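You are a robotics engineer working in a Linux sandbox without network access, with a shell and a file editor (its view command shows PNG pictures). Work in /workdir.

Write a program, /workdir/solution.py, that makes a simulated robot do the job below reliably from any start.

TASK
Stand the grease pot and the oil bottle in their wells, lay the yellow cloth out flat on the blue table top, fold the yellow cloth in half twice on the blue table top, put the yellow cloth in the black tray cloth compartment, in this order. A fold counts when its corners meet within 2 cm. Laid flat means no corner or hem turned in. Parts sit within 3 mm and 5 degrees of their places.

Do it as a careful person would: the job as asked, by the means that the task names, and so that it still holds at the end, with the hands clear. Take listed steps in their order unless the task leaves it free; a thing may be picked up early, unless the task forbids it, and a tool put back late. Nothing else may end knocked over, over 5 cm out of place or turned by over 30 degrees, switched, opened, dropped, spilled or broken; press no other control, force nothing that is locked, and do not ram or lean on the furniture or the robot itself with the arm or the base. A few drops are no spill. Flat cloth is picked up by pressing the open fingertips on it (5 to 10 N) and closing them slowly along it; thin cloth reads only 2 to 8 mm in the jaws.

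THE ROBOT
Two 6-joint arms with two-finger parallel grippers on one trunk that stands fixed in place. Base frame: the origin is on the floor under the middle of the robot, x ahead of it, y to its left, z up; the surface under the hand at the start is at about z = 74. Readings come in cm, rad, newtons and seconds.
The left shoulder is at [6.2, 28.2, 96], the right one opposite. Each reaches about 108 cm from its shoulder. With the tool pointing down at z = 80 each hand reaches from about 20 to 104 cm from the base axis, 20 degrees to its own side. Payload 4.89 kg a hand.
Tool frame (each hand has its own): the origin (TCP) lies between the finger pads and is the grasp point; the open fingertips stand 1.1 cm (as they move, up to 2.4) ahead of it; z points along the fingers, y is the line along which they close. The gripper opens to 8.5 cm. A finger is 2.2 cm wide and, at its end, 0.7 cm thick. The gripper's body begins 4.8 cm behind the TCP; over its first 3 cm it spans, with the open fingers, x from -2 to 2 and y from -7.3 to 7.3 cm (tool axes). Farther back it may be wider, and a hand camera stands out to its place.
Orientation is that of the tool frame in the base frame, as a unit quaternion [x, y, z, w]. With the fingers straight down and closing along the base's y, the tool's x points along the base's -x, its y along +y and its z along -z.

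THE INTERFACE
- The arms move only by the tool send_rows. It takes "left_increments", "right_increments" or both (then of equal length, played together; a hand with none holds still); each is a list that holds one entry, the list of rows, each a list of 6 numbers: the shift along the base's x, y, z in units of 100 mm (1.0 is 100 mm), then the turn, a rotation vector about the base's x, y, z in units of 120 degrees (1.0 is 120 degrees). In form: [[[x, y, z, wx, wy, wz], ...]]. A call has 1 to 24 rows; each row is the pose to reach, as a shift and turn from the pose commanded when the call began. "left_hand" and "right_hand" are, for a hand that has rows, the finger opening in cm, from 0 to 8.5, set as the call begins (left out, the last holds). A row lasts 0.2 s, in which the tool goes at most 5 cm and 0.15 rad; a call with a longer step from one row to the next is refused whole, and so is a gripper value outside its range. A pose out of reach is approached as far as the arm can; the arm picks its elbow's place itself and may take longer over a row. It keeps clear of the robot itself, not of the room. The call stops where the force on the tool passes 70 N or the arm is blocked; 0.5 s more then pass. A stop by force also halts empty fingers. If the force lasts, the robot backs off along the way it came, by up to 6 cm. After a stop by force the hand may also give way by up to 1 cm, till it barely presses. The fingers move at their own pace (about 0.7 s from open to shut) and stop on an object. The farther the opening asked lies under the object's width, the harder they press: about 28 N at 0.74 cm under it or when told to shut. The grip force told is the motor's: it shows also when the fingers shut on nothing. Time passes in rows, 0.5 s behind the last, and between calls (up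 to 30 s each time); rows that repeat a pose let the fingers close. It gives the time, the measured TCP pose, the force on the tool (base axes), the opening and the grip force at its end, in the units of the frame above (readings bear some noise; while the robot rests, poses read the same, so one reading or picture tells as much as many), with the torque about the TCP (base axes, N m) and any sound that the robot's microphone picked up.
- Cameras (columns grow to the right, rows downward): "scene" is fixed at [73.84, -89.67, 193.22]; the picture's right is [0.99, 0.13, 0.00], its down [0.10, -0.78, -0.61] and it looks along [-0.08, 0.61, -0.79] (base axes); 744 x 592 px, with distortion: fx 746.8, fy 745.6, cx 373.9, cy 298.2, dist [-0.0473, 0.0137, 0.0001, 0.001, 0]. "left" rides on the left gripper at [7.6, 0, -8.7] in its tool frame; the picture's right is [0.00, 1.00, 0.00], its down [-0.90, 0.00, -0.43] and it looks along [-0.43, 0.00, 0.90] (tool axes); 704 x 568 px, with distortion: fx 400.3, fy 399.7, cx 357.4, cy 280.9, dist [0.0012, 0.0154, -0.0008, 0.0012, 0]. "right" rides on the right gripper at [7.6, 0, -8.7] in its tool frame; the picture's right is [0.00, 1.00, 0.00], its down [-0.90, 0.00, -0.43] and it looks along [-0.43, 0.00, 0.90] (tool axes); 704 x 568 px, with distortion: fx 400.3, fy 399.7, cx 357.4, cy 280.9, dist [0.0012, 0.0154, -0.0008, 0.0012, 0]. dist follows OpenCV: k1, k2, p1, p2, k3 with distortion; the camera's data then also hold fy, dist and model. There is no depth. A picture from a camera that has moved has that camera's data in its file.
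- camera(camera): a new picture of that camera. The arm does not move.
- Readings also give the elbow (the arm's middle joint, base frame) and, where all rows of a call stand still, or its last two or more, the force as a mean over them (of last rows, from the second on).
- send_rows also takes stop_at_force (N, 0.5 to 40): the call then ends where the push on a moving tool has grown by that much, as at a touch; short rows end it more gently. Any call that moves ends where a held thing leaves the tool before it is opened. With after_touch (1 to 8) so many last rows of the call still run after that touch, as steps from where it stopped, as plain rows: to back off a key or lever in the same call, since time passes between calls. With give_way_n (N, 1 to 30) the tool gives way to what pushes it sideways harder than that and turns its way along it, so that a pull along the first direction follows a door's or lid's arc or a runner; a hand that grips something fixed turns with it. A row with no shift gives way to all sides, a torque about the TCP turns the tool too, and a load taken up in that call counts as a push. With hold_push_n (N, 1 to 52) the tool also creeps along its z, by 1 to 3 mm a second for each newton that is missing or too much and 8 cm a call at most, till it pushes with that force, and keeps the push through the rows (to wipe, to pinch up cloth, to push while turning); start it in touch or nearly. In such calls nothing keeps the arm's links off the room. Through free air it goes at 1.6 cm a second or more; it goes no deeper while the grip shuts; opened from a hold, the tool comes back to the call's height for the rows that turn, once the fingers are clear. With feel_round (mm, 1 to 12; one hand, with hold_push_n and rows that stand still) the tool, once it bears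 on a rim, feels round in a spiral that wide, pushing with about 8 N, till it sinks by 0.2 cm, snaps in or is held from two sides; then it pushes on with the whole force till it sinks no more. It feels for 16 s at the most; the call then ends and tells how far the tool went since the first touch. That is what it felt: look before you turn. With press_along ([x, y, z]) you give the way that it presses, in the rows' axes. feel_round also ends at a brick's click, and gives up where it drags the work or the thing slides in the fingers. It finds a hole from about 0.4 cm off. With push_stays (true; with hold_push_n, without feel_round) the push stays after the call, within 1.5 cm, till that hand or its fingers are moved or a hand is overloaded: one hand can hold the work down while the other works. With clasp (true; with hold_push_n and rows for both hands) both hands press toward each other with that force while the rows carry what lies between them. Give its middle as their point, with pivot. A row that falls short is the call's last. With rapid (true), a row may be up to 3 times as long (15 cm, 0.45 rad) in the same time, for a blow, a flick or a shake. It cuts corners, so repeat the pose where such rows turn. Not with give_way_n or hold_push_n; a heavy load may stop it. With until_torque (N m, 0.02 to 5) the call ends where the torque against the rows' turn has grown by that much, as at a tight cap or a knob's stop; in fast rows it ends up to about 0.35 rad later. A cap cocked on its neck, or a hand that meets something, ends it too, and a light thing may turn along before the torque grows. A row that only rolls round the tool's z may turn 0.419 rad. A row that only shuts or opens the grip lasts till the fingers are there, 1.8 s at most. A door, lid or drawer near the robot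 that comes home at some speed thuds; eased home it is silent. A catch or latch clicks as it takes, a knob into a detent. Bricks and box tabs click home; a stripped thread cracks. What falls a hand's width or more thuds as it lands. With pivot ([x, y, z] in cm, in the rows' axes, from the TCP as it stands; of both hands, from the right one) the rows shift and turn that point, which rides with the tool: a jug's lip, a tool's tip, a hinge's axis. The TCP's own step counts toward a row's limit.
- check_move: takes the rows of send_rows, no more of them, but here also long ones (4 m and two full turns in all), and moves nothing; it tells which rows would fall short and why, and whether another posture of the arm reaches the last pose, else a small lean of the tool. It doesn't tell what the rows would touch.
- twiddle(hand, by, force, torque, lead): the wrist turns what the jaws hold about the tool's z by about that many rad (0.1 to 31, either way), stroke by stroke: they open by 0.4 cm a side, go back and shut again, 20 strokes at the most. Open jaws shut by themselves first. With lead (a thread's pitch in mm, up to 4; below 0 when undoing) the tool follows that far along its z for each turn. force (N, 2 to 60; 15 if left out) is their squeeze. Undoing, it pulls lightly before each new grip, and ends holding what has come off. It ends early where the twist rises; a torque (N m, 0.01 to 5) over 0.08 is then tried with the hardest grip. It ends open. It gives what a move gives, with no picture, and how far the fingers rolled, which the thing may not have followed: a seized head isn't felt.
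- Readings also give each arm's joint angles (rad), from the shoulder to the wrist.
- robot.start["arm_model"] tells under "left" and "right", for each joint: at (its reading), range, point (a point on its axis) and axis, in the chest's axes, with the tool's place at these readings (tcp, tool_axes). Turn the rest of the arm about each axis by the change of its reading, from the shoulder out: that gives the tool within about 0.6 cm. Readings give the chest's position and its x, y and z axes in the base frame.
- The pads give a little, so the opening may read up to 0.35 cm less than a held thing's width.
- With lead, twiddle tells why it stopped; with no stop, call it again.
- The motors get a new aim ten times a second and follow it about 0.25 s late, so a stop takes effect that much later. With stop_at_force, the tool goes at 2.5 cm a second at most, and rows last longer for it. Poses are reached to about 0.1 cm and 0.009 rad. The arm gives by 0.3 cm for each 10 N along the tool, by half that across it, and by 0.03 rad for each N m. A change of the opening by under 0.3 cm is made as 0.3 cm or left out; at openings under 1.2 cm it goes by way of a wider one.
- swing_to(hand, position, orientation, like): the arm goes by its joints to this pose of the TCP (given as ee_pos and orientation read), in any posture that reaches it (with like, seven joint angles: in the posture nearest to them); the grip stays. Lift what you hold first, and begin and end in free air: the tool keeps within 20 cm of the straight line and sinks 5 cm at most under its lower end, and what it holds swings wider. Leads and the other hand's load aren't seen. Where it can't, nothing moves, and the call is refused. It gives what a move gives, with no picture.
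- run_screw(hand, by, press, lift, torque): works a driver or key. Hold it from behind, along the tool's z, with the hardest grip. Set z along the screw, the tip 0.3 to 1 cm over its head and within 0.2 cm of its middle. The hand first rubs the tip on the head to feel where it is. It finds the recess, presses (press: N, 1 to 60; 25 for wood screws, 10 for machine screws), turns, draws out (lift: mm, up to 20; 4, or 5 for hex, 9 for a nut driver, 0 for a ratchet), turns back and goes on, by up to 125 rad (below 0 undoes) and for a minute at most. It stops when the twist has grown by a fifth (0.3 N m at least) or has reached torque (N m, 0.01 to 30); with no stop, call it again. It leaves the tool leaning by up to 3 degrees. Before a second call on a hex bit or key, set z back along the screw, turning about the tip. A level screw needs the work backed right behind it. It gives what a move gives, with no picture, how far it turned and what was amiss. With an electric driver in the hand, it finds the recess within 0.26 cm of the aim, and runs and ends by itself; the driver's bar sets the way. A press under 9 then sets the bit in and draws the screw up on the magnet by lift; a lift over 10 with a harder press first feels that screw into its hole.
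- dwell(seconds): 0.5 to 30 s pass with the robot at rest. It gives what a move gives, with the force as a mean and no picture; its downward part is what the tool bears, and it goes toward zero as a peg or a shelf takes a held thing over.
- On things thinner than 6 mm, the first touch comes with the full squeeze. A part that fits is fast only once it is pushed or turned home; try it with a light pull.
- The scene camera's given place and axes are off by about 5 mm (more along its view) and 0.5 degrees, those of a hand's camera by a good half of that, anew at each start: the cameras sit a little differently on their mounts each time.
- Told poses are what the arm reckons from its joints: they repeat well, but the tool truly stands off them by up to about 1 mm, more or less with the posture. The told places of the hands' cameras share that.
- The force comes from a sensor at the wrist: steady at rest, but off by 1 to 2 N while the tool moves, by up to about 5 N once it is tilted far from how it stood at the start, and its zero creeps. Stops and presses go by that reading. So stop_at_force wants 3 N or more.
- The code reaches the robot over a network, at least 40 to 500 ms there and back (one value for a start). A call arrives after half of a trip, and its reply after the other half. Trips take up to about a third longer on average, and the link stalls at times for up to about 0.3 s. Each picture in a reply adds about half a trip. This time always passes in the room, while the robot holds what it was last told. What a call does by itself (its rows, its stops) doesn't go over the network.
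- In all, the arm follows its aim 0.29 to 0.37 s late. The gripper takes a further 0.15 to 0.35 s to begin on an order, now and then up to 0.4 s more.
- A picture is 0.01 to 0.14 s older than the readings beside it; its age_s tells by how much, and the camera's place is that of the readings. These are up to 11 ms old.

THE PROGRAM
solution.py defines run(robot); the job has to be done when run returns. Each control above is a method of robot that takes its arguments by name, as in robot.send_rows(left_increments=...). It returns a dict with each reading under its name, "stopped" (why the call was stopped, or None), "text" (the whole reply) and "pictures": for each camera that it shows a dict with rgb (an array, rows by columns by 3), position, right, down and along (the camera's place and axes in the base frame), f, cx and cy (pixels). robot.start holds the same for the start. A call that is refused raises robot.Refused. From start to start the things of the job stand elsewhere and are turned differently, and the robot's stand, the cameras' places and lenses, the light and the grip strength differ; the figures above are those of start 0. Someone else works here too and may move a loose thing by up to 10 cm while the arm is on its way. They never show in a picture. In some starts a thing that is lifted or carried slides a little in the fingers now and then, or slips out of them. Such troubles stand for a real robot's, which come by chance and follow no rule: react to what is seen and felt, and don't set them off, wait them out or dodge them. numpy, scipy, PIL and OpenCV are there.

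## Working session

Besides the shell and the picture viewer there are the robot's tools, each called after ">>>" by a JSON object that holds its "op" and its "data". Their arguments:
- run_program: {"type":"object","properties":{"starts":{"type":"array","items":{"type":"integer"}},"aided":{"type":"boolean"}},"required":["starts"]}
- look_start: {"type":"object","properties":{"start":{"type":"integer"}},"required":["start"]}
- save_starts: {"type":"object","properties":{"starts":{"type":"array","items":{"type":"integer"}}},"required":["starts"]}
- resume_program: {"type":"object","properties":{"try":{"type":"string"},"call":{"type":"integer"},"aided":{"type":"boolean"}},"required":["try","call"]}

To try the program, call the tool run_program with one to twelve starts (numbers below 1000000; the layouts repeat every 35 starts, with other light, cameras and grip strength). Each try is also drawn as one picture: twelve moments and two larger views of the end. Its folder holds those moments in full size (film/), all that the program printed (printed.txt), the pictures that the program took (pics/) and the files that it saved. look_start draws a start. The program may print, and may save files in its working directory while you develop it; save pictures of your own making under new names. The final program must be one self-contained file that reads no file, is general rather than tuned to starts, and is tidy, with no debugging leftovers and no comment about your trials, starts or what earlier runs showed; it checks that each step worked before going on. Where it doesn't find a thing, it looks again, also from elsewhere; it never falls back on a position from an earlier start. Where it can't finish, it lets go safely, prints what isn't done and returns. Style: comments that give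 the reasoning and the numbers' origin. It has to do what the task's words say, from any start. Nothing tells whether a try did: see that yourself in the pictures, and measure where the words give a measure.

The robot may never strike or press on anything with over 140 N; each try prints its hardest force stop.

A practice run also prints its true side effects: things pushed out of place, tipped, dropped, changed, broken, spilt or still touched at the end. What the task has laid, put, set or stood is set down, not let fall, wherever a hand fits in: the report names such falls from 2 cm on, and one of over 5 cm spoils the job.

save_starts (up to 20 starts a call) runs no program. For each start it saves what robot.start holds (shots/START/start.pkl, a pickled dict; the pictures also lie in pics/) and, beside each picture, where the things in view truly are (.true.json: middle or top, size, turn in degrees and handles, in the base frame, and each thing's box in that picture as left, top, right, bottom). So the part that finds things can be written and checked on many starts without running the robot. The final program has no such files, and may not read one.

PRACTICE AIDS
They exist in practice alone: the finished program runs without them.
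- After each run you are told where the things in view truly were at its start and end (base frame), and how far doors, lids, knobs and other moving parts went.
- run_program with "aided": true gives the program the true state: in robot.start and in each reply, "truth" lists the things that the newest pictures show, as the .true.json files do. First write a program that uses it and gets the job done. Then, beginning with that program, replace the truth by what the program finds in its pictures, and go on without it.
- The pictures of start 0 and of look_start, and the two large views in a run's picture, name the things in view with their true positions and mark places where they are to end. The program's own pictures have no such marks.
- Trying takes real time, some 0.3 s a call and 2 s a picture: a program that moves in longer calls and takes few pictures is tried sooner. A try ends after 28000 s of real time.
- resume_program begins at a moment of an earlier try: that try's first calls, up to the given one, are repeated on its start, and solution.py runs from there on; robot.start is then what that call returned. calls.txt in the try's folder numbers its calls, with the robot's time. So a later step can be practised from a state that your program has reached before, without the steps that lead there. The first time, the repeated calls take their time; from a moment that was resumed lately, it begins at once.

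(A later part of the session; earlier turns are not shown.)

```bash
cd /workdir; cat dev/c_bench.py dev/d_parts.py
```

```text
# ---------------------------------------------------------------------------
# The bench: the blue top, the tray on it, and how the cameras truly sit.
# The tray's measures were taken from top views; x runs from its wells to its
# cloth compartment, and the origin is the middle of its CLOTH label.
# ---------------------------------------------------------------------------

TOP_SIZE = np.array([69.0, 72.4])
TRAY_FLOOR, TRAY_RIM = TABLE_Z + 0.4, TABLE_Z + 3.0
TRAY_LOW, TRAY_HIGH = np.array([-17.7, -10.75]), np.array([11.3, 10.75])
COMPARTMENT = np.array([21.6, 20.6])
TRAY_AIM = (-7.2, 3.8)  # where a camera looks to see the labels


class Label(NamedTuple):
    place: tuple
    length: float
    width: float


CLOTH_LABEL = Label((0.0, 0.0), 7.05, 2.05)
GREASE_LABEL = Label((-14.35, 7.62), 4.45, 1.5)
OIL_LABEL = Label((-14.33, -8.26), 2.95, 1.6)


class Tray:
    def __init__(self, origin, turn):
        self.origin, self.turn = origin, turn
        self.axes = np.array([towards(turn), left_of(towards(turn))])

    @classmethod
    def from_labels(cls, places, middles):
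        """The second label, next to the wells, gives the place; both give the turn."""
        turn = wrap(heading(middles[1] - middles[0]) - heading(places[1] - places[0]))
        return cls(middles[1] - cls(np.zeros(2), turn).point(places[1]), turn)

    def point(self, xy):
        return self.origin + np.asarray(xy) @ self.axes

    def local(self, xy):
        return (np.asarray(xy) - self.origin) @ self.axes.T

    def outside(self, xy):
        """How far outside the tray the points xy lie."""
        return np.max(np.maximum(TRAY_LOW - self.local(xy), self.local(xy) - TRAY_HIGH), axis=-1)

    def inside(self, xy):
        """How far inside the cloth compartment they lie."""
        return np.min(COMPARTMENT / 2 - np.abs(self.local(xy)), axis=-1)


def labels_in(shot, near, size=44):
    """Two labels that the shot shows in full: their places on the tray and their middles. None without two."""
    view = TopView(shot, near, size, TRAY_FLOOR, 16)
    ground = cv2.morphologyEx(cv2.blur(view.light, (5, 5)), cv2.MORPH_OPEN, np.ones((53, 53), np.uint8))
    slips = [slip for contrast in (1.6, 2.2)  # glare on the tray passes the first
             for slip in view.patches(view.seen & (view.colour < 0.3) & (view.light > contrast * ground), 3, join=0.3)]

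    def like(label):
        """Till the camera's seat is known, lengths may be off by 4 in 100."""
        return [slip for slip in slips if slip.whole and abs(slip.width - label.width) < 0.25
                and abs(slip.length - label.length) < 0.15 + 0.04 * label.length]

    for labels in ((CLOTH_LABEL, GREASE_LABEL), (OIL_LABEL, GREASE_LABEL), (CLOTH_LABEL, OIL_LABEL)):
        places = np.array([label.place for label in labels])
        for pair in itertools.product(*map(like, labels)):
            middles = np.array([slip.box.mean(0) for slip in pair])
            along = Tray.from_labels(places, middles).axes[0]
            crosswise = all(np.ptp(slip.box @ along) < slip.width + 0.5 for slip in pair)
            if crosswise and abs(dist(*middles) / dist(*places) - 1) < 0.06:
                return places, middles
    return None


def fit_mounts(sightings):
    """Each camera's true seat, the tray, and the worst misfit, from labels seen from several sides.

    A seat is off by about 0.25 cm and 0.005 rad (robot data); an arm by 0.05 cm.
    """
    pixels = [shot.pixels(np.column_stack([middles, [TRAY_FLOOR] * 2])) for _, shot, (_, middles) in sightings]
    usual = np.tile([0.25, 0.25, 0.45, 0.005, 0.005, 0.005], 2)

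    def unpack(guess):
        return dict(zip(HANDS, (guess[:12] * usual).reshape(2, 6))), Tray(guess[12:14], guess[14])

    def misfit(guess):
        (mounts, tray), errors = unpack(guess), [guess[:12]]
        for (hand, shot, (places, _)), seen in zip(sightings, pixels):
            shot.remount(mounts[hand])
            errors.append((shot.on_level(seen, TRAY_FLOOR) - tray.point(places)).ravel() / 0.05)
        return np.concatenate(errors)

    first = Tray.from_labels(*sightings[0][2])
    best = least_squares(misfit, np.r_[np.zeros(12), first.origin, first.turn], loss="soft_l1").x
    return *unpack(best), np.abs(misfit(best)[12:]).max() * 0.05


def blue_top_in(shots):
    """The blue top's least and greatest x and y, and the middle of the tray on it; None if not all is seen."""
    views = [TopView(shot, (70, -10), 130, TABLE_Z, 4) for shot in shots]
    blue_votes = 0
    for view in views:
        # Against the top's own colourfulness, since a camera's cast can tint greys blue.
        bluish, chroma = view.hued(185, 230, 0.1), view.colour * view.light
        blue_votes = blue_votes + (bluish & (chroma > (0.35 * np.percentile(chroma[bluish], 80) if bluish.any() else 1)))
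    voters = np.sum([view.seen for view in views], axis=0)
    blue = blue_votes > voters / 2.5
    tops = view.patches(cv2.morphologyEx(blue.astype(np.uint8), cv2.MORPH_OPEN, np.ones((11, 11), np.uint8)), 1500)
    if not tops:
        return None
    low, high = tops[0].outline.min(0), tops[0].outline.max(0)
    if np.abs(high - low - TOP_SIZE).max() > 3:
        return None
    cloth = np.any([view.yellow() & (view.light > 0.4) for view in views], axis=0)
    rest = (voters > 0) & view.within(low, high) & ~blue & ~cloth
    trays = view.patches(cv2.morphologyEx(rest.astype(np.uint8), cv2.MORPH_OPEN, disc(10)), 300)
    return (low, high, trays[0].middle) if trays else None


# Out of the other arm's way and of its camera's sight.
PARK = {hand: pose((35, 52 * SIDE[hand]), TABLE_Z + 38, 0.3 * SIDE[hand]) for hand in HANDS}
TRAVEL_Z = TABLE_Z + 12  # over the tallest thing on the top, the bottle in its well


def other(hand):
    return HANDS[hand == "left"]


class Bench:
    """What the robot knows of the room, and the moves through free air that depend on it."""

    def __init__(self, body):
        self.body = body
        self.mounts = {hand: np.zeros(6) for hand in HANDS}
        self.low = self.high = self.tray = None
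        self.posts = {}  # upright things by name: (xy, radius, top)

    def room(self, hand, p, gap=None, but=None):
        """The least gap between an arm at pose p and the room; with gap, its fingers count too."""
        balls = Arm(hand, p).balls()
        least = min(np.min(self.high[0] - balls[:, 0] - balls[:, 3]), np.min(balls[:, 2] - balls[:, 3] - TABLE_Z))
        if gap is not None:
            balls = np.vstack([balls, fingers_at(p, gap)])
        blocks = [(np.linalg.norm(balls[:, :2] - xy, axis=1) - radius, top)
                  for name, (xy, radius, top) in self.posts.items() if name != but]
        walls = np.maximum(self.tray.outside(balls[:, :2]), self.tray.inside(balls[:, :2]))
        for aside, top in blocks + [(walls, TRAY_RIM)]:
            least = min(least, np.min(np.hypot(np.maximum(aside, 0), np.maximum(balls[:, 2] - top, 0)) - balls[:, 3]))
        return float(least)

    def ways_to(self, goals):
        """Each hand's poses up, across and down to its goal, and the least gap between the arms on the way."""
        ways = {}
        for hand in HANDS:
            now = self.body.at(hand)
            ends = [raised(p, max(TRAVEL_Z - p[2], 0)) for p in (now, goals.get(hand, now))]
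            across = [within_reach(hand, p) for p in between(*ends, 8)[:-1]]
            ways[hand] = [ends[0], *across, ends[1], goals[hand]] if hand in goals else [now] * 10
        return {hand: ways[hand] for hand in goals}, min(map(clearance, ways["left"], ways["right"]))

    def travel(self, goals, jaws=None):
        """Takes empty hands to their goals. Where the arms would meet, they first go aside."""
        if self.ways_to(goals)[1] < 1.5:
            for hand in sorted(HANDS, key=lambda hand: hand in goals):
                if hand not in goals or self.ways_to(goals)[1] < 1.5:
                    self.body.follow(self.ways_to({hand: PARK[hand]})[0])
        if not self.body.follow(self.ways_to(goals)[0], jaws=jaws) and not self.body.move(goals, 2, jaws):
            raise Trouble("an arm is held up on its way")

    def shoot(self, hand):
        return Shot(self.body.picture(hand), self.body.at(hand), self.body.gap(hand), self.mounts[hand])

    def look(self, hand, xy, height, yaw=0.0, slant=(0.0, 0.0)):
        self.travel({hand: viewpoint(hand, xy, height, yaw, slant), other(hand): PARK[other(hand)]}, {hand: OPEN})
        return self.shoot(hand)

    def nearer(self, xy):
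        return min(HANDS, key=lambda hand: dist(xy, ARM_FOOT[:2] * [1, SIDE[hand]]))

    def survey(self):
        """Finds the blue top from high up, with more views till all of it is seen; gives the tray's rough middle."""
        shots = []
        for x, spread in ((39, 26), (60, 24), (34, 38), (72, 36)):
            self.travel({hand: viewpoint(hand, (x, spread * SIDE[hand] - 6), 62) for hand in HANDS}, dict.fromkeys(HANDS, OPEN))
            shots += [self.shoot(hand) for hand in HANDS]
            found = blue_top_in(shots)
            if found:
                self.low, self.high, tray_middle = found
                return tray_middle
        raise Trouble("the blue top with the tray is not to be seen")

    def calibrate(self):
        """Fits the cameras' seats to the tray's labels, seen from several sides and heights."""
        for _ in range(3):
            near, sightings = self.survey(), []
            for hand in HANDS:
                bearing = Arm(hand, pose(near, TRAVEL_Z)).bearing
                for turn, height in ((-1.9, 34), (-0.8, 46), (0.0, 30), (0.9, 42), (1.9, 32)):
                    shot = self.look(hand, near, height, bearing + turn)
                    labels = labels_in(shot, near)
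                    if labels is not None:
                        near = Tray.from_labels(*labels).point(TRAY_AIM)
                        sightings.append((hand, shot, labels))
            if all(sum(seen[0] == hand for seen in sightings) >= 3 for hand in HANDS):
                mounts, tray, worst = fit_mounts(sightings)
                log('CALIB', len(sightings), tray.origin.round(2), round(tray.turn, 3), round(worst, 2), self.low.round(1), self.high.round(1))  # DEV
                if worst < 0.25:  # else the tray was moved meanwhile
                    self.mounts, self.tray = mounts, tray
                    return
        raise Trouble("the tray's labels are not to be made out")

    def find_tray(self, hand, yaw=0.0):
        """Measures the tray anew, since it stands loose; gives the shot."""
        near = self.tray.point(TRAY_AIM)
        for height, turn in ((30, 0), (42, 0), (48, 1.0), (48, -1.0)):
            shot = self.look(hand, near, height, turn or yaw)
            labels = labels_in(shot, near)
            if labels is not None:
                self.tray = Tray.from_labels(*labels)
                return shot
            if height == 42:
                near = self.survey()
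        raise Trouble("the tray's labels are not to be made out")


# ---------------------------------------------------------------------------
# The grease pot and the oil bottle. Both are round, so each is found by the
# coloured mark on its top (lid, nozzle) and may be gripped from any side.
# ---------------------------------------------------------------------------

GREEN = (95, 165, 0.17, 0.15)  # hue from, hue to, least saturation, least brightness
RED = (340, 374, 0.45, 0.12)
AMBER = (25, 60, 0.45, 0.2)


class Part(NamedTuple):
    name: str
    width: float
    height: float
    mark: tuple
    mark_height: float
    mark_width: float
    well: tuple   # in the tray's frame
    bands: tuple  # of each colour on its side: (from, to, width), from the foot up


POT = Part("grease pot", 4.2, 5.4, GREEN, 5.0, 4.25, (-14.35, 1.78),
           ((GREEN, ((0.8, 3.4, 4.2), (4.2, 5.4, 4.2))),))
BOTTLE = Part("oil bottle", 3.0, 8.4, RED, 6.85, 1.5, (-14.35, -4.02),
              ((RED, ((6.0, 7.3, 1.5),)), (AMBER, ((0.0, 2.2, 3.0), (4.9, 5.7, 2.6)))))
PARTS = (POT, BOTTLE)
WELL_DEPTH = 1.9
HOLD_HEIGHT = 3.0  # fingertips over a part's foot: they clear the tray's 2.6 cm walls


def foot_of(bench, xy):
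    return TRAY_FLOOR if bench.tray.outside(xy) < 0 else TABLE_Z


def marks_in(bench, shot, part, near, size, z):
    """The patches over the blue top that have the colour of the part's mark."""
    view = TopView(shot, near, size, z, min(500 / size, 25))
    return [mark for mark in view.patches(view.hued(*part.mark), 1) if mark.whole and mark.length < 8
            and np.all(mark.middle > bench.low - 1) and np.all(mark.middle < bench.high + 1)]


def part_in(bench, shot, part, near, size):
    """Where the shot shows the part upright, or None."""
    found = [mark for floor in (TABLE_Z, TRAY_FLOOR) for mark in marks_in(bench, shot, part, near, size, floor + part.mark_height)
             if abs(mark.width - part.mark_width) < 0.5 and foot_of(bench, mark.middle) == floor]
    if not found:
        return None
    xy = max(found, key=lambda mark: mark.area).middle
    bench.posts[part.name] = xy, part.width / 2, TRAY_FLOOR + part.height
    return xy


def find_part(bench, wanted):
    """The part's rough place, from one view over the blue top after another. The other part is noted on the way."""
    places, hints, middle = {}, [], (bench.low + bench.high) / 2
    for offset, yaw in (((0, 18), 0), ((-14, 20), 0), ((14, 14), 0.5), ((0, -14), 0), ((-12, 0), -0.8), ((14, -12), 0)):
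        shot = bench.look(bench.nearer(middle + offset), middle + offset, 52, yaw)
        hints += marks_in(bench, shot, wanted, middle + offset, 80, TABLE_Z + wanted.width / 2)
        for part in PARTS:
            xy = part_in(bench, shot, part, middle + offset, 80)
            if xy is not None:
                places.setdefault(part, xy)
        if len(places) == len(PARTS):
            break
    if wanted not in places and not hints:
        raise Trouble(f"the {wanted.name} is not to be seen on the blue top")
    return places[wanted] if wanted in places else max(hints, key=lambda mark: mark.area).middle


def lying_in(bench, shot, part, near):
    """The middle of the part and the way from its foot to its top, if its bands show lying down in the shot."""
    view = TopView(shot, near, 24, foot_of(bench, near) + part.width / 2, 6)
    offsets = np.dstack(np.mgrid[-32:33, -32:33]) / view.scale
    best = 0.5, None  # a perfect match scores 1
    for angle in np.arange(0, 2 * np.pi, 0.05):
        along, aside = offsets @ towards(angle) + part.height / 2, np.abs(offsets @ left_of(towards(angle)))
        around = (along > -0.6) & (along < part.height + 0.6) & (aside < part.width / 2 + 0.6)
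        score = 0
        for colour, bands in part.bands:
            banded = np.any([(along > low) & (along < high) & (aside < width / 2) for low, high, width in bands], axis=0)
            pattern = banded / banded.sum() - (around & ~banded) / (around & ~banded).sum()
            score = score + cv2.filter2D(view.hued(*colour).astype(float), -1, pattern) / len(part.bands)
        if score.max() > best[0]:
            best = score.max(), (view.origin + np.divide(divmod(score.argmax(), len(score)), view.scale), towards(angle))
    log('LYING', part.name, round(best[0], 2), best[1], TRUTH.get(part.name))  # DEV
    return best[1]


def lies_down(bench, part, near):
    """As lying_in. Seen at a slant an upright part looks like a lying one, so two views have to agree."""
    hand = bench.nearer(near)
    first, second = (lying_in(bench, bench.look(hand, near, 30, yaw), part, near) for yaw in (-1.3, 1.3))
    if first is None or second is None or dist(first[0], second[0]) > 1.0 or dist(first[1], second[1]) > 0.25:
        return None
    return (first[0] + second[0]) / 2, unit(first[1] + second[1])


def grip_at(xy, floor, yaw, lean):
    """The pose that holds an upright part standing at xy.

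    The fingers lean only about the line along which they close, so the pads
    stay upright; their middle, 1.2 cm behind the tips, lies on the part's axis.
    """
    way = towards(yaw)
    return pose(xy + 1.2 * np.sin(lean) * way, floor + HOLD_HEIGHT + 1.1 * abs(np.sin(lean)), yaw, lean * way)


def carry_way(bench, hand, part, pick, place):
    """The lowest way from pick to over the well that clears everything, or None: a short fall if the part slips."""
    for lift in (4.7, 6.8, 9.9):  # over the tray, the pot, the bottle
        ends = [raised(pick, lift), raised(place, pick[2] + lift - place[2])]
        way = [ends[0], *between(*ends, 12)]
        for k, p in enumerate(way):
            p[4:] = (pick[4:] @ towards(pick[3])) * towards(p[3])  # keeps the part upright
        low_posts = [(xy, radius) for name, (xy, radius, top) in bench.posts.items()
                     if name != part.name and top > TABLE_Z + lift - 0.5]
        if all(Arm(hand, p).fits and bench.room(hand, p, part.width, part.name) > 0.8
               and all(dist(p[:2], xy) > radius + part.width / 2 + 1.2 for xy, radius in low_posts) for p in way):
            return way
    return None


def plan_carry(bench, part, xy):
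    """The hand, the yaws at the part and at the well, and the lean, with the most room and the least lean."""
    well, plans = bench.tray.point(part.well), []
    for hand, quarter, lean in itertools.product(HANDS, (-1, 1), np.arange(-0.6, 0.61, 0.1)):
        yaw_in = bench.tray.turn + quarter * np.pi / 2  # jaws across the row of wells
        place = grip_at(well, TRAY_FLOOR, yaw_in, lean)
        if not Arm(hand, place).fits or bench.room(hand, place, part.width + 0.8, part.name) < 0.4:
            continue
        for yaw in np.arange(-2.4, 2.41, 0.3):
            pick = grip_at(xy, foot_of(bench, xy), yaw, lean)
            if Arm(hand, pick).fits and Arm(hand, pick).stretch < LONGEST - 1.5:
                room = bench.room(hand, pick, part.width + 2.4, part.name)
                cost = 8 * abs(lean) + 0.3 * abs(yaw - yaw_in) + Arm(hand, pick).stretch / 40 - min(room, 2.5)
                if room > 0.2:
                    plans.append((cost, hand, yaw, yaw_in, lean, pick, place))
    for _, hand, yaw, yaw_in, lean, pick, place in sorted(plans, key=lambda plan: plan[0]):
        if carry_way(bench, hand, part, pick, place):
            return hand, yaw, yaw_in, lean
    raise Trouble(f"the {part.name} cannot be reached")


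def holds(body, hand, part):
    return body.squeeze(hand) > 5 and abs(body.gap(hand) - part.width) < 0.5


def let_go(body, hand, part):
    body.set_jaws({hand: part.width + 0.9})
    backwards = np.r_[-axes_of(body.at(hand))[:, 2], 0, 0, 0]
    body.follow({hand: [raised(body.at(hand) + 3 * backwards, up) for up in (0, part.height - HOLD_HEIGHT)]}, speed=1.5)


def pick_up(bench, hand, part, xy, yaw, lean):
    """Grips the part; gives the pose, or None if the part is not (or no longer) there."""
    body = bench.body
    xy = part_in(bench, bench.look(hand, xy, 24, yaw), part, xy, 24)
    if xy is None:
        return None
    pick = grip_at(xy, foot_of(bench, xy), yaw, lean)
    over = raised(pick, part.height - HOLD_HEIGHT + 1.5)
    if not Arm(hand, pick).fits or bench.room(hand, pick, part.width + 2.4, part.name) < 0:
        return None
    bench.travel({hand: over})
    body.set_jaws({hand: part.width + 2.4})
    still = part_in(bench, bench.shoot(hand), part, xy, 12)
    log('PART', part.name, xy.round(2), still, TRUTH.get(part.name, {}).get('centre'))  # DEV
    if still is None or dist(still, xy) > 0.7:
        return None
    if body.move({hand: pick}, speed=0.5, stop_at_force=5):
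        body.set_jaws({hand: part.width - 0.5})  # a firm grip that does not squeeze the bottle out
        if holds(body, hand, part):
            return pick
    body.set_jaws({hand: part.width + 2.4})
    body.move({hand: over}, speed=1.5)
    return None


def lower_into_well(body, hand, place):
    """Lowers the held part till it touches. On the well's rim it tries again in a ring round the aim.

    A part that has slid down in the fingers touches higher, on the rim and in
    the well alike; then the well shows as the deeper of two levels.
    """
    def touch(offset):
        aim = place + [*offset, 0, 0, 0, 0]
        body.move({hand: raised(aim, body.at(hand)[2] - aim[2])}, speed=1)
        body.move({hand: raised(aim, -0.5)}, speed=0.3, stop_at_force=4)
        log('LOWER', offset.round(2), round(body.at(hand)[2] - place[2], 2))  # DEV
        return body.at(hand)[2] - place[2]

    offsets = [np.zeros(2)] + [radius * towards(k * np.pi / 3 + 3 * radius) for radius in (0.17, 0.34, 0.52) for k in (0, 3, 1, 4, 2, 5)]
    levels = []
    for offset in offsets:
        levels.append(touch(offset))
        if levels[-1] < max(WELL_DEPTH - 0.5, max(levels) - 1.2):
            return True
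        body.move({hand: raised(body.at(hand), WELL_DEPTH + 0.3)}, speed=1)
        if min(levels) < levels[-1] - 1.2:
            if touch(offsets[np.argmin(levels)]) < levels[-1] - 1.2:
                return True
            body.move({hand: raised(body.at(hand), WELL_DEPTH + 0.3)}, speed=1)
            levels = [levels[-1]] * len(levels)
    return False


def plan_standing_up(bench, part, middle, upwards):
    """The hand and its poses that take a lying part and stand it in the empty cloth compartment, beside the label.

    The fingers lean towards the foot as they grip. A quarter turn about the line
    along which they close stands the part up and leaves them leaning the other way.
    """
    floor, spot, plans = foot_of(bench, middle), bench.tray.point((5, 0)), []
    held = middle + (HOLD_HEIGHT - part.height / 2) * upwards
    for hand, half_turns, lean, aside in itertools.product(HANDS, (-1, 0, 1), (0.3, 0.5, 0.7, 0.9), (0, -0.8, 0.8, -1.6, 1.6)):
        tips = max(0.3 + 1.1 * np.sin(lean), part.width / 2 - 1)
        past = (part.width / 2 - tips) / np.cos(lean)  # the tips, beyond the part's axis
        pick = pose(held - past * np.sin(lean) * upwards + aside * left_of(upwards), floor + tips,
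                    heading(upwards) + half_turns * np.pi, -lean * upwards)
        if not Arm(hand, pick).fits or bench.room(hand, pick, part.width + 2.4, part.name) < -0.4:
            continue
        for swing, lift in itertools.product(np.arange(-3, 3.1, 0.5), (7.5, 13.5)):
            rest, way = np.pi / 2 - lean, towards(heading(upwards) + swing)
            place = pose(spot + past * np.sin(rest) * way, TRAY_FLOOR + HOLD_HEIGHT - past * np.cos(rest), pick[3] + swing, rest * way)
            plans.append((abs(lean - 0.7) + 2 * abs(aside) + 0.1 * abs(swing) + lift / 3, hand, pick, place, lift))
    for _, hand, pick, place, lift in sorted(plans, key=lambda plan: plan[0]):
        ends = [raised(p, TABLE_Z + lift - p[2]) for p in (pick, place)]
        way = [ends[0], *between(*ends, 10), place]
        posts = [xy for name, (xy, _, _) in bench.posts.items() if name != part.name and lift < 13]
        if all(Arm(hand, p).fits and bench.room(hand, p, part.width, part.name) > 0.3
               and all(dist(p[:2], xy) > part.height for xy in posts) for p in way):
            return hand, pick, way
    raise Trouble(f"the {part.name} has fallen over where it cannot be taken")


def stand_up(bench, part, middle, upwards):
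    body = bench.body
    bench.posts.pop(part.name, None)
    hand, pick, way = plan_standing_up(bench, part, middle, upwards)
    log('STANDUP', hand, pick.round(2), way[-1].round(2))  # DEV
    bench.travel({hand: way[0], other(hand): PARK[other(hand)]}, {hand: part.width + 2.4})
    body.move({hand: pick}, speed=0.5, stop_at_force=5)
    body.set_jaws({hand: part.width - 0.5})
    if holds(body, hand, part):
        body.follow({hand: way[:-1]}, speed=2)
    set_down(body, hand, part)


def set_down(body, hand, part):
    """Lowers the part, if it is still held, till it touches, and lets go."""
    if holds(body, hand, part):
        body.move({hand: raised(body.at(hand), TABLE_Z + 1 - body.at(hand)[2])}, speed=0.5, stop_at_force=4)
    let_go(body, hand, part)


def stand_in_well(bench, part):
    body = bench.body
    for attempt in range(10):
        xy = find_part(bench, part)
        lying = lies_down(bench, part, xy) if attempt else None
        if lying:
            stand_up(bench, part, *lying)
            continue
        hand, yaw, yaw_in, lean = plan_carry(bench, part, xy)
        log('PLAN', part.name, hand, np.round([yaw, yaw_in, lean], 2), xy.round(1))  # DEV
        # Seen by the same hand, turned as at the well, so that the camera's last errors cancel.
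        bench.find_tray(hand, yaw_in)
        pick = pick_up(bench, hand, part, xy, yaw, lean)
        if pick is None:
            continue
        place = grip_at(bench.tray.point(part.well), TRAY_FLOOR, yaw_in, lean)
        way = carry_way(bench, hand, part, pick, place)
        if way and body.move({hand: way[0]}, speed=1.5) and body.follow({hand: way[1:]}, speed=3) and holds(body, hand, part):
            if lower_into_well(body, hand, place):
                let_go(body, hand, part)
                if in_well(bench, hand, part, yaw_in):
                    return
                continue
            body.follow({hand: way[::-1]}, speed=3)
        set_down(body, hand, part)
    raise Trouble(f"the {part.name} does not go into its well")


def in_well(bench, hand, part, yaw=0.0):
    shot = bench.find_tray(hand, yaw)
    well = bench.tray.point(part.well)
    xy = part_in(bench, shot, part, well, 16)
    log('INWELL', part.name, None if xy is None else (xy - well).round(2), well.round(2), TRUTH.get(part.name, {}).get('centre'))  # DEV
    return xy is not None and dist(xy, well) < 0.45
```

```bash
cd /workdir; cat dev/e_cloth.py
```

```text
# ---------------------------------------------------------------------------
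# Laying the cloth out. It is taken by two corners, hung up taut, and drawn
# down onto the table towards the robot. Where a grip was no true corner, the
# cloth still opens further and shows more corners for the next round.
# ---------------------------------------------------------------------------

CLOTH_SIDE = 31.3  # as it lies, from top views
CLOTH_Z = TABLE_Z + 0.15
EMPTY = 0.085  # shut jaws read under this; one layer reads 0.12 or more
CORNER_GAP = 2.6
LEANS = (0.6, 0.4, 0.2, 0.0)  # of fingers that lay a hem down, the best first
AHEAD = np.array([1.0, 0.0])


def cloth_in(bench, shot, near, size=70, z=CLOTH_Z):
    """The cloth's outline in the shot, or None. The bounds keep the cork top and the bottle out."""
    view = TopView(shot, near, size, z, 10)
    mask = view.yellow() & view.within(bench.low - 4, bench.high - [0, 1.5])
    patches = view.patches(cv2.morphologyEx(mask.astype(np.uint8), cv2.MORPH_OPEN, disc(1)), 60, join=0.4)
    return patches[0] if patches else None


def find_cloth(bench, near, height=46, z=CLOTH_Z):
    """The cloth's whole outline, seen from nearly straight above."""
    middle = (bench.low + bench.high) / 2
    elsewhere = [middle + offset for offset in ((0, -10), (-12, 15), (15, 10), (0, -25))]
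    for attempt in range(7):
        # The picture reaches less far towards the robot than past the fingers.
        shot = bench.look(bench.nearer(near), near - [height / 20, 0], height)
        cloth = cloth_in(bench, shot, near, 90 if attempt else 70, z)
        if cloth is not None and cloth.whole and dist(cloth.middle, near) < 8:
            return cloth
        if cloth is None:
            near, height = elsewhere[attempt % len(elsewhere)], 58
        else:
            near, height = cloth.box.mean(0), height if cloth.whole else min(height + 7, 62)
    raise Trouble("the cloth is not to be seen in full")


def lies_as_seen(bench, hand, cloth, xy):
    """Whether the hand's camera shows no bare table round xy where the outline has cloth."""
    view = TopView(bench.shoot(hand), xy, 30, CLOTH_Z, 4)
    expected = np.zeros(view.seen.shape, np.uint8)
    cv2.fillPoly(expected, [np.round((cloth.outline - view.origin) * view.scale)[:, ::-1].astype(np.int32)], 1)
    margin = 2.5 if cloth.area < 0.8 * CLOTH_SIDE**2 and not is_neat(cloth) else 1.0  # a heap hides table behind it
    return np.sum((cv2.erode(expected, disc(margin * view.scale)) > 0) & view.hued(185, 230, 0.1)) < 5 * view.scale**2


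def evenly(outline, step=0.1):
    """The outline, anticlockwise, in equal steps."""
    ring = outline if cv2.contourArea(outline.astype(np.float32), True) > 0 else outline[::-1]
    ring = np.mean([np.roll(ring, k, axis=0) for k in (-1, 0, 1)], axis=0)
    ring = np.vstack([ring, ring[:1]])
    along = np.r_[0, np.cumsum(np.linalg.norm(np.diff(ring, axis=0), axis=1))]
    marks = np.arange(0, along[-1], step)
    return np.column_stack([np.interp(marks, along, column) for column in ring.T])


def line_through(points):
    """A point on the best line, its direction (from the first point to the last), and the scatter."""
    middle = points.mean(0)
    _, spreads, axes = np.linalg.svd(points - middle, full_matrices=False)
    return middle, axes[0] * np.sign(axes[0] @ (points[-1] - points[0])), spreads[1] / np.sqrt(len(points))


def crossing(a, b):
    """Where two lines from line_through meet."""
    return a[0] + a[1] * ((b[0] - a[0]) @ left_of(b[1])) / (a[1] @ left_of(b[1]))


class Corner(NamedTuple):
    tip: np.ndarray
    inwards: np.ndarray
    doubt: float  # about 1 for a true corner lying flat, 5 or more for a fold


def corners_of(cloth):
    """The outline's pointed places. A true corner has straight hems at right angles and a sharp tip."""
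    ring = evenly(cloth.outline)
    back, ahead = (np.roll(ring, k, axis=0) - ring for k in (20, -20))
    angles = (np.arctan2(back[:, 1], back[:, 0]) - np.arctan2(ahead[:, 1], ahead[:, 0])) % (2 * np.pi)
    corners = []
    for k in np.flatnonzero(angles < 2.45):
        if angles[k] > np.take(angles, range(k - 18, k + 19), mode="wrap").min():
            continue
        hems = [line_through(np.take(ring, k + way * np.arange(5, 36), axis=0, mode="wrap")) for way in (-1, 1)]
        angle = np.arccos(np.clip(hems[0][1] @ hems[1][1], -1, 1))
        blunt = dist(crossing(*hems), ring[k]) if 0.3 < angle < 2.7 else 1.5
        doubt = np.linalg.norm([(angle - np.pi / 2) / 0.14, blunt / 0.22, hems[0][2] / 0.06, hems[1][2] / 0.06])
        corners.append(Corner(ring[k], unit(unit(back[k]) + unit(ahead[k])), float(doubt)))
    # Any bulge will do where no corner can be had.
    for k in np.flatnonzero(angles < 3.1):
        if all(dist(ring[k], corner.tip) > 4 for corner in corners):
            corners.append(Corner(ring[k], unit(left_of(ahead[k] - back[k])), 12.0))
    return sorted(corners, key=lambda corner: corner.doubt)


class Quadrangle:
    """The four straight sides that fit an outline, and how far it falls short of each corner and strays from each side."""

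    def __init__(self, patch):
        ring, lines, dents = evenly(patch.outline), [], []
        box = patch.box if cv2.contourArea(patch.box.astype(np.float32), True) > 0 else patch.box[::-1]
        marks = [np.argmin(np.linalg.norm(ring - corner, axis=1)) for corner in box]
        for a, b in zip(marks, np.roll(marks, -1)):
            points = np.take(ring, np.arange(a, a + max((b - a) % len(ring), 24)), axis=0, mode="wrap")
            points = points[len(points) // 12:-len(points) // 12]
            lines.append(line_through(points))
            dents.append(np.abs((points - lines[-1][0]) @ left_of(lines[-1][1])).max())
        self.corners = np.array([crossing(lines[k - 1], lines[k]) for k in range(4)])  # anticlockwise
        self.middle, self.dents = self.corners.mean(0), np.array(dents)
        self.sides = np.linalg.norm(np.roll(self.corners, -1, axis=0) - self.corners, axis=1)
        self.missing = np.array([max(-patch.depth_of(corner), 0) for corner in self.corners])

    def facing(self, way):
        """The corners, anticlockwise from the right end of the side that faces this way."""
        sides = np.roll(self.corners, -1, axis=0) - self.corners
        return np.roll(self.corners, -np.argmax([unit(side) @ left_of(way) for side in sides]), axis=0)


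def is_neat(cloth):
    return cloth.area > 0.88 * cloth.width * cloth.length


def is_open(cloth):
    return cloth.area > 0.9 * CLOTH_SIDE**2 and is_neat(cloth)


def unevenness(cloth):
    """1 or less where the cloth lies flat: all of it shows, with straight hems and pointed corners."""
    if not is_open(cloth):
        return np.inf
    quad = Quadrangle(cloth)
    log('QUAD', round(cloth.area), quad.sides.round(1), quad.missing.round(1), quad.dents.round(1), 'shear %.1f' % ((dist(*quad.corners[::2]) - dist(*quad.corners[1::2])) / 1.41), own_offsets(quad.corners))  # DEV
    return max(quad.missing.max() / 0.7, quad.dents.max() / 0.7, (CLOTH_SIDE - quad.sides.min()) / 1.0)


def closing_along(direction, prefer):
    """The yaw nearest to prefer at which the jaws close along direction."""
    return prefer + wrap(heading(direction) - np.pi / 2 - prefer, np.pi)


def tips_short(gap):
    """How far open fingertips stand behind shut ones; the fingers swing on 5.7 cm links."""
    return 5.7 - np.sqrt(5.7**2 - max(gap / 2 - 0.5, 0)**2)


def on_table(hand, xy, yaw, lean=(0.0, 0.0)):
    """A pinching pose; to reach far it leans only so that both fingertips still touch."""
    p = within_reach(hand, pose(xy, TABLE_Z, yaw, lean), towards(yaw), most=0.5)
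    return raised(p, 1.1 * np.sin(np.linalg.norm(p[4:])))


def press_on(body, grips, gap, push):
    """Sets the open fingertips down and presses with push newtons."""
    lows = {hand: raised(p, -tips_short(gap)) for hand, p in grips.items()}
    body.move({hand: raised(p, 1.5) for hand, p in lows.items()}, speed=3)
    body.move({hand: raised(p, -1) for hand, p in lows.items()}, speed=0.5, stop_at_force=4)
    body.stay(list(grips), 2, hold_push_n=push)


def hover(bench, cloth, grips, gap):
    """Takes the hands over their grips; tells whether the cloth still lies there."""
    bench.travel({hand: raised(p, 10) for hand, p in grips.items()}, dict.fromkeys(grips, gap))
    return all(lies_as_seen(bench, hand, cloth, p[:2]) for hand, p in grips.items())


def holding(body, hands):
    return [hand for hand in hands if body.gap(hand) > EMPTY]


def shut_on_cloth(body, hands):
    """Shuts the pressing fingers; if one hand comes up empty, all let go."""
    body.set_jaws(dict.fromkeys(hands, 0))
    if min(map(body.squeeze, hands)) < 15:  # the fingertips stick on the table short of the full squeeze
        body.move({hand: raised(body.at(hand), 0.2) for hand in hands})
        body.stay(hands, 4)
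    log('PINCH', [(body.gap(hand), body.squeeze(hand)) for hand in hands])  # DEV
    if len(holding(body, hands)) < len(hands):
        body.set_jaws(dict.fromkeys(hands, 2.5))
        return False
    return True


def passable(bench, ways, margin=1.0):
    """Whether the hands' poses are all in reach and clear of the room and of each other."""
    return (all(Arm(hand, p).fits and bench.room(hand, p) > margin for hand, way in ways.items() for p in way)
            and (len(ways) == 1 or min(map(clearance, ways["left"], ways["right"])) > margin))


def pinch_at(corner, partner):
    """Where a corner is pinched, and the line along which the jaws close.

    A true corner is taken square to the hem that leads to its partner, with
    the outer finger just off that hem. Fingers that pull along the hem would
    hold it taut between them, and a pinch on the very tip creases it for good.
    """
    if corner.doubt > 4:
        return corner.tip + 1.5 * corner.inwards, corner.inwards
    hems = [towards(heading(corner.inwards) + turn) for turn in (-np.pi / 4, np.pi / 4)]
    return corner.tip + CORNER_GAP / 2 * (hems[0] + hems[1]), min(hems, key=lambda hem: hem @ (partner.tip - corner.tip))


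def let_go_of_hem(body, hands, way):
    """Opens the hands just over the table and draws them off along way."""
    body.set_jaws(dict.fromkeys(hands, 2.5))
    body.follow({hand: [within_reach(hand, body.at(hand) + [*(3.5 * way), up, 0, 0, 0]) for up in (0.3, 6)] for hand in hands}, speed=1.5)


class Lay:
    """The way by which two grips hang the cloth up and lay it down towards the robot, with the hands abreast."""

    HEIGHT = 36  # the hanging cloth is just off the table
    DRAW = 37    # a little more than the cloth's length, so that its far hem is dragged straight

    def __init__(self, bench, cloth, corners, styles):
        """styles gives for each hand the half turns of its wrist, and how far its jaws are askew to the corner."""
        # Nearer in than 46 cm the wrists crowd each other; the knuckles need 9 cm to the wall.
        self.near = max(bench.low[0] + 8, 46)
        self.far = min(self.near + self.DRAW, bench.high[0] - 9)
        self.tray_side = bench.tray.point([TRAY_LOW, (TRAY_HIGH[0], TRAY_LOW[1])])[:, 1].min()
        across = unit(corners[0].tip - corners[1].tip)
        turns_over = left_of(across) @ (cloth.middle - corners[0].tip) > 0
        inwards = left_of(across) * (1 if turns_over else -1)
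        self.turn = wrap(np.pi / 2 - heading(across))
        self.grips, self.yaws = {}, {}
        for hand, corner, partner, (half_turns, skew) in zip(HANDS, corners, corners[::-1], styles):
            xy, closing = pinch_at(corner, partner)
            yaw = closing_along(closing, half_turns * np.pi)
            self.grips[hand] = on_table(hand, xy, yaw + skew)
            # In the air the pinched edges are turned to lie along the line between the hands.
            self.yaws[hand] = yaw + wrap(heading(inwards) - heading(closing), np.pi) + self.turn
        self.width = dist(*(p[:2] for p in self.grips.values()))
        self.turns_over = turns_over
        self.cost = abs(self.turn) + 4 * sum(abs(skew) for _, skew in styles) + sum(
            0.3 * abs(p[3] - Arm(hand, p).bearing) + 0.5 * abs(self.yaws[hand] + SIDE[hand] * np.pi / 2)
            + 3 * np.linalg.norm(p[4:]) for hand, p in self.grips.items())

    def middle_y(self, width):
        """The folds need some room between the cloth and the tray."""
        return self.tray_side - max(22, width / 2 + 5)

    def abreast(self, width, stations):
        """Both hands' poses at these (x, height, lean), so far apart."""
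        return {hand: [within_reach(hand, pose((x, self.middle_y(width) + SIDE[hand] * width / 2), TABLE_Z + z, self.yaws[hand], (lean, 0)))
                       for x, z, lean in stations] for hand in HANDS}

    def up(self):
        start = np.mean([p[:2] for p in self.grips.values()], axis=0)
        end, ways = np.array([self.far - 8, self.middle_y(self.width)]), {hand: [] for hand in HANDS}
        for share in np.linspace(0, 1, 9)[1:]:
            turned = np.clip((share - 0.25) / 0.75, 0, 1)
            across = towards(np.pi / 2 - self.turn * (1 - turned)) * (self.width / 2 - min(1, 4 * share))
            for hand, grip in self.grips.items():
                ways[hand].append(within_reach(hand, pose(
                    start + turned * (end - start) + SIDE[hand] * across, TABLE_Z + self.HEIGHT * min(1, 1.6 * share),
                    grip[3] + turned * (self.yaws[hand] - grip[3]))))
        return ways

    def down(self, width, lean=0.0):
        return self.abreast(width, [(self.far, 33, 0), (self.far - 4, 27.5, 0), ((self.far + self.near) / 2, 16, 0.2 * lean),
                                    (self.near + 6, 5, 0.9 * lean), (self.near, release_height(lean), lean)])

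    def possible(self, bench):
        return (all(bench.room(hand, p, CORNER_GAP) > 0.1 and Arm(hand, p).fits for hand, p in self.grips.items())
                and clearance(*self.grips.values()) > 1 and passable(bench, self.down(29)) and passable(bench, self.up()))


def release_height(lean):
    """Upright fingers set down on the table would crease the cloth round their tips; leaning ones may go lower."""
    return 2.8 - 1.3 * lean


def plan_lay(bench, cloth, tried):
    """The lay by the likeliest pair of neighbouring corners that the hands can take. tried holds pairs of places."""
    pairs = []
    for a, b in itertools.permutations(corners_of(cloth)[:14], 2):
        span = dist(a.tip, b.tip)
        again = sum(all(min(dist(corner.tip, xy) for xy in places) < 3.5 for corner in (a, b)) for places in tried)
        if span > 12:
            doubt = np.log(max(a.doubt, 1.5) * max(b.doubt, 1.5))
            # A pinch bends the tip under. Only on the cloth's other side can that be smoothed out.
            same_side = left_of(a.tip - b.tip) @ (cloth.middle - a.tip) < 0
            turn = abs(wrap(np.pi / 2 - heading(a.tip - b.tip)))
            pairs.append((doubt - min(span, 31) / 20 + 2 * (span > CLOTH_SIDE + 1.5) + 1.2 * again + 0.2 * turn
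                          + same_side * (3 if is_open(cloth) else 0.05), a, b, turn))
    styles = list(itertools.product((-1, 0, 1), (-0.5, 0, 0.5)))
    for cost, a, b, turn in sorted(pairs, key=lambda pair: pair[0]):
        lays = [Lay(bench, cloth, (a, b), both) for both in itertools.product(styles, repeat=2) if turn < 2.2]
        for lay in sorted(lays, key=lambda lay: lay.cost):
            if lay.possible(bench):
                log('PAIR', round(cost, 2), [(c.tip.round(1).tolist(), round(c.doubt, 1), nearest_own(c.tip)) for c in (a, b)], round(lay.turn, 1), 'flip' * bool(lay.turns_over))  # DEV
                return lay
    return None


def spread(bench, lay):
    """Hangs the pinched cloth up, draws it taut and lays it down; gives the places where it was let go."""
    body = bench.body
    body.follow(lay.up(), speed=3)
    if len(holding(body, HANDS)) == 2:
        body.follow(lay.abreast(lay.width, [(lay.far - 8, lay.HEIGHT, 0)]), speed=3)
        body.follow(lay.abreast(42, [(lay.far - 8, lay.HEIGHT, 0)]), speed=0.5, stop_at_force=3.5)
    width = dist(*(body.at(hand)[:2] for hand in HANDS)) - 0.8  # slack, so that the hem is not stretched
    lean = next((lean for lean in LEANS if passable(bench, lay.down(width, lean))), 0)
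    log('TAUT', round(width + 0.8, 1), [body.gap(hand) for hand in HANDS], lean)  # DEV
    hands, down = holding(body, HANDS), lay.down(width, lean)
    if len(hands) == 1:  # the other has lost its hold: this one lays the cloth down alone, clear of the tray
        hand = hands[0]
        bench.travel({other(hand): PARK[other(hand)]})
        down = {hand: lay.down(0)[hand]}
    if hands:
        body.move({hand: way[0] for hand, way in down.items()}, speed=2)
        body.follow({hand: way[1:] for hand, way in down.items()}, speed=2.5)
        let_go_of_hem(body, hands, -AHEAD)
    return [way[-1][:2] for way in down.values()]


def tip_of(bench, corner, out):
    """How far the cloth's tip falls short of corner, and how high it stands: from a view straight down and a slanting one."""
    reaches, slants = [], []
    for aside in (2, -12):
        shot = bench.look(bench.nearer(corner), corner + aside * out, 22, closing_along(out, 0))
        cloth = cloth_in(bench, shot, corner - 3 * out, 20)
        if cloth is None:
            return np.inf, 0.0
        reaches.append(np.max((cloth.outline - corner) @ out))
        slants.append((corner - shot.place[:2]) @ out / (shot.place[2] - TABLE_Z))
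    return -reaches[0], (reaches[1] - reaches[0]) / (slants[1] - slants[0])


def smooth(bench, edge, out, layers=1, flap=1.5, bend=1.2):
    """Strokes a turned-up tip outwards, up to edge. It springs back unless it is bent a little the other way:
    so the fingers then press on it, close by bend, and open again."""
    body, gap = bench.body, 3.6
    presses = [(hand, on_table(hand, edge - (0.55 + gap / 2) * out, closing_along(out, turn)))
               for hand in HANDS for turn in (-1.6, 1.6)]
    hand, press = min(presses, key=lambda choice: 10 * (not Arm(*choice).fits or bench.room(*choice, gap) < 0.3)
                      + 10 * np.linalg.norm(choice[1][4:]) + 0.1 * abs(choice[1][3]) + Arm(*choice).stretch / 100)
    skim = raised(press, 0.1 + 0.2 * layers)
    start = skim - [*(2 * flap * out), 0, 0, 0, 0]
    bench.travel({hand: raised(start, 5), other(hand): PARK[other(hand)]}, {hand: gap})
    body.picture(hand, 'sm0')  # DEV
    body.follow({hand: [raised(start, 0.7), start, skim + [*(0 * out if bend else 1.5 * out), 0, 0, 0, 0]]}, speed=0.8)
    if bend:
        body.move({hand: raised(press, -1.5)}, speed=0.4, stop_at_force=4)
        for jaws in (gap, gap - bend, gap):
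            body.stay([hand], 3, {hand: jaws}, hold_push_n=6)
    body.move({hand: raised(body.at(hand), 5)}, speed=2)


def settle_tips(bench, cloth):
    """Smooths the tips that stand up or lie turned over; gives the outline, and whether all four now lie flat."""
    open_tips, stroked, flat = [0, 1, 2, 3], set(), True
    for bend, share in ((1.2, 0), (1.4, 0.5), (1.5, 0), (1.5, 1), (0, 0)):
        corners = Quadrangle(cloth).facing(AHEAD)
        for k in list(open_tips):
            # Creases from a pinch run along the far or the near hem, so the first bend is square to these.
            lengthwise, sideways = unit(corners[k] - corners[3 - k]), unit(corners[k] - corners[k ^ 1])
            short, height = tip_of(bench, corners[k], unit(lengthwise + sideways))
            log('TIP', k, round(short, 2), round(height, 2), own_offsets([corners[k]]) if cloth_truth() else '')  # DEV
            if height > 0.75 and bend:
                out = unit((1 - share) * lengthwise + share * sideways)
                smooth(bench, corners[k] - 1.05 * unit(lengthwise + sideways) * np.sqrt(2) + (0.5 if share == 0.5 else 1.05) * out, out, 1, 1.5 + max(short - 0.8, 0), bend)
            elif short > 0.6 and k not in stroked and bend and short < 5:
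                stroked.add(k)
                smooth(bench, corners[k], unit(lengthwise + sideways), 1, short + 0.5, 0)
            else:
                open_tips.remove(k)
                flat = flat and short <= 0.6 and height < 1.1
        cloth = find_cloth(bench, cloth.middle)
        if not open_tips or not is_open(cloth):
            break
    return cloth, flat


def lay_flat(bench, near):
    """Lays the cloth out; gives its outline."""
    body, tried, unmoved = bench.body, [], None
    for round_ in range(9):
        cloth = find_cloth(bench, near)
        log('CLOTH', round(cloth.area), cloth_truth(), [(round(c.doubt, 1), nearest_own(c.tip)) for c in corners_of(cloth) if c.doubt != 12])  # DEV
        if is_open(cloth):
            cloth, tips_flat = settle_tips(bench, cloth)
            if unevenness(cloth) <= 1 + 0.15 * max(round_ - 3, 0) and tips_flat:
                return cloth
        near = cloth.middle
        lay = plan_lay(bench, cloth, tried)
        if lay is None:
            raise Trouble("no two corners of the cloth can be reached")
        if not hover(bench, cloth, lay.grips, CORNER_GAP) and (unmoved is None or dist(unmoved, near) > 1):
            unmoved = near
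            continue
        press_on(body, lay.grips, CORNER_GAP, 6)
        if shut_on_cloth(body, HANDS):
            tried = [spread(bench, lay)]
            near = np.mean(tried[0], axis=0) + 12.5 * AHEAD
        else:
            tried.append([p[:2] for p in lay.grips.values()])
    raise Trouble("the cloth does not come to lie flat")
```

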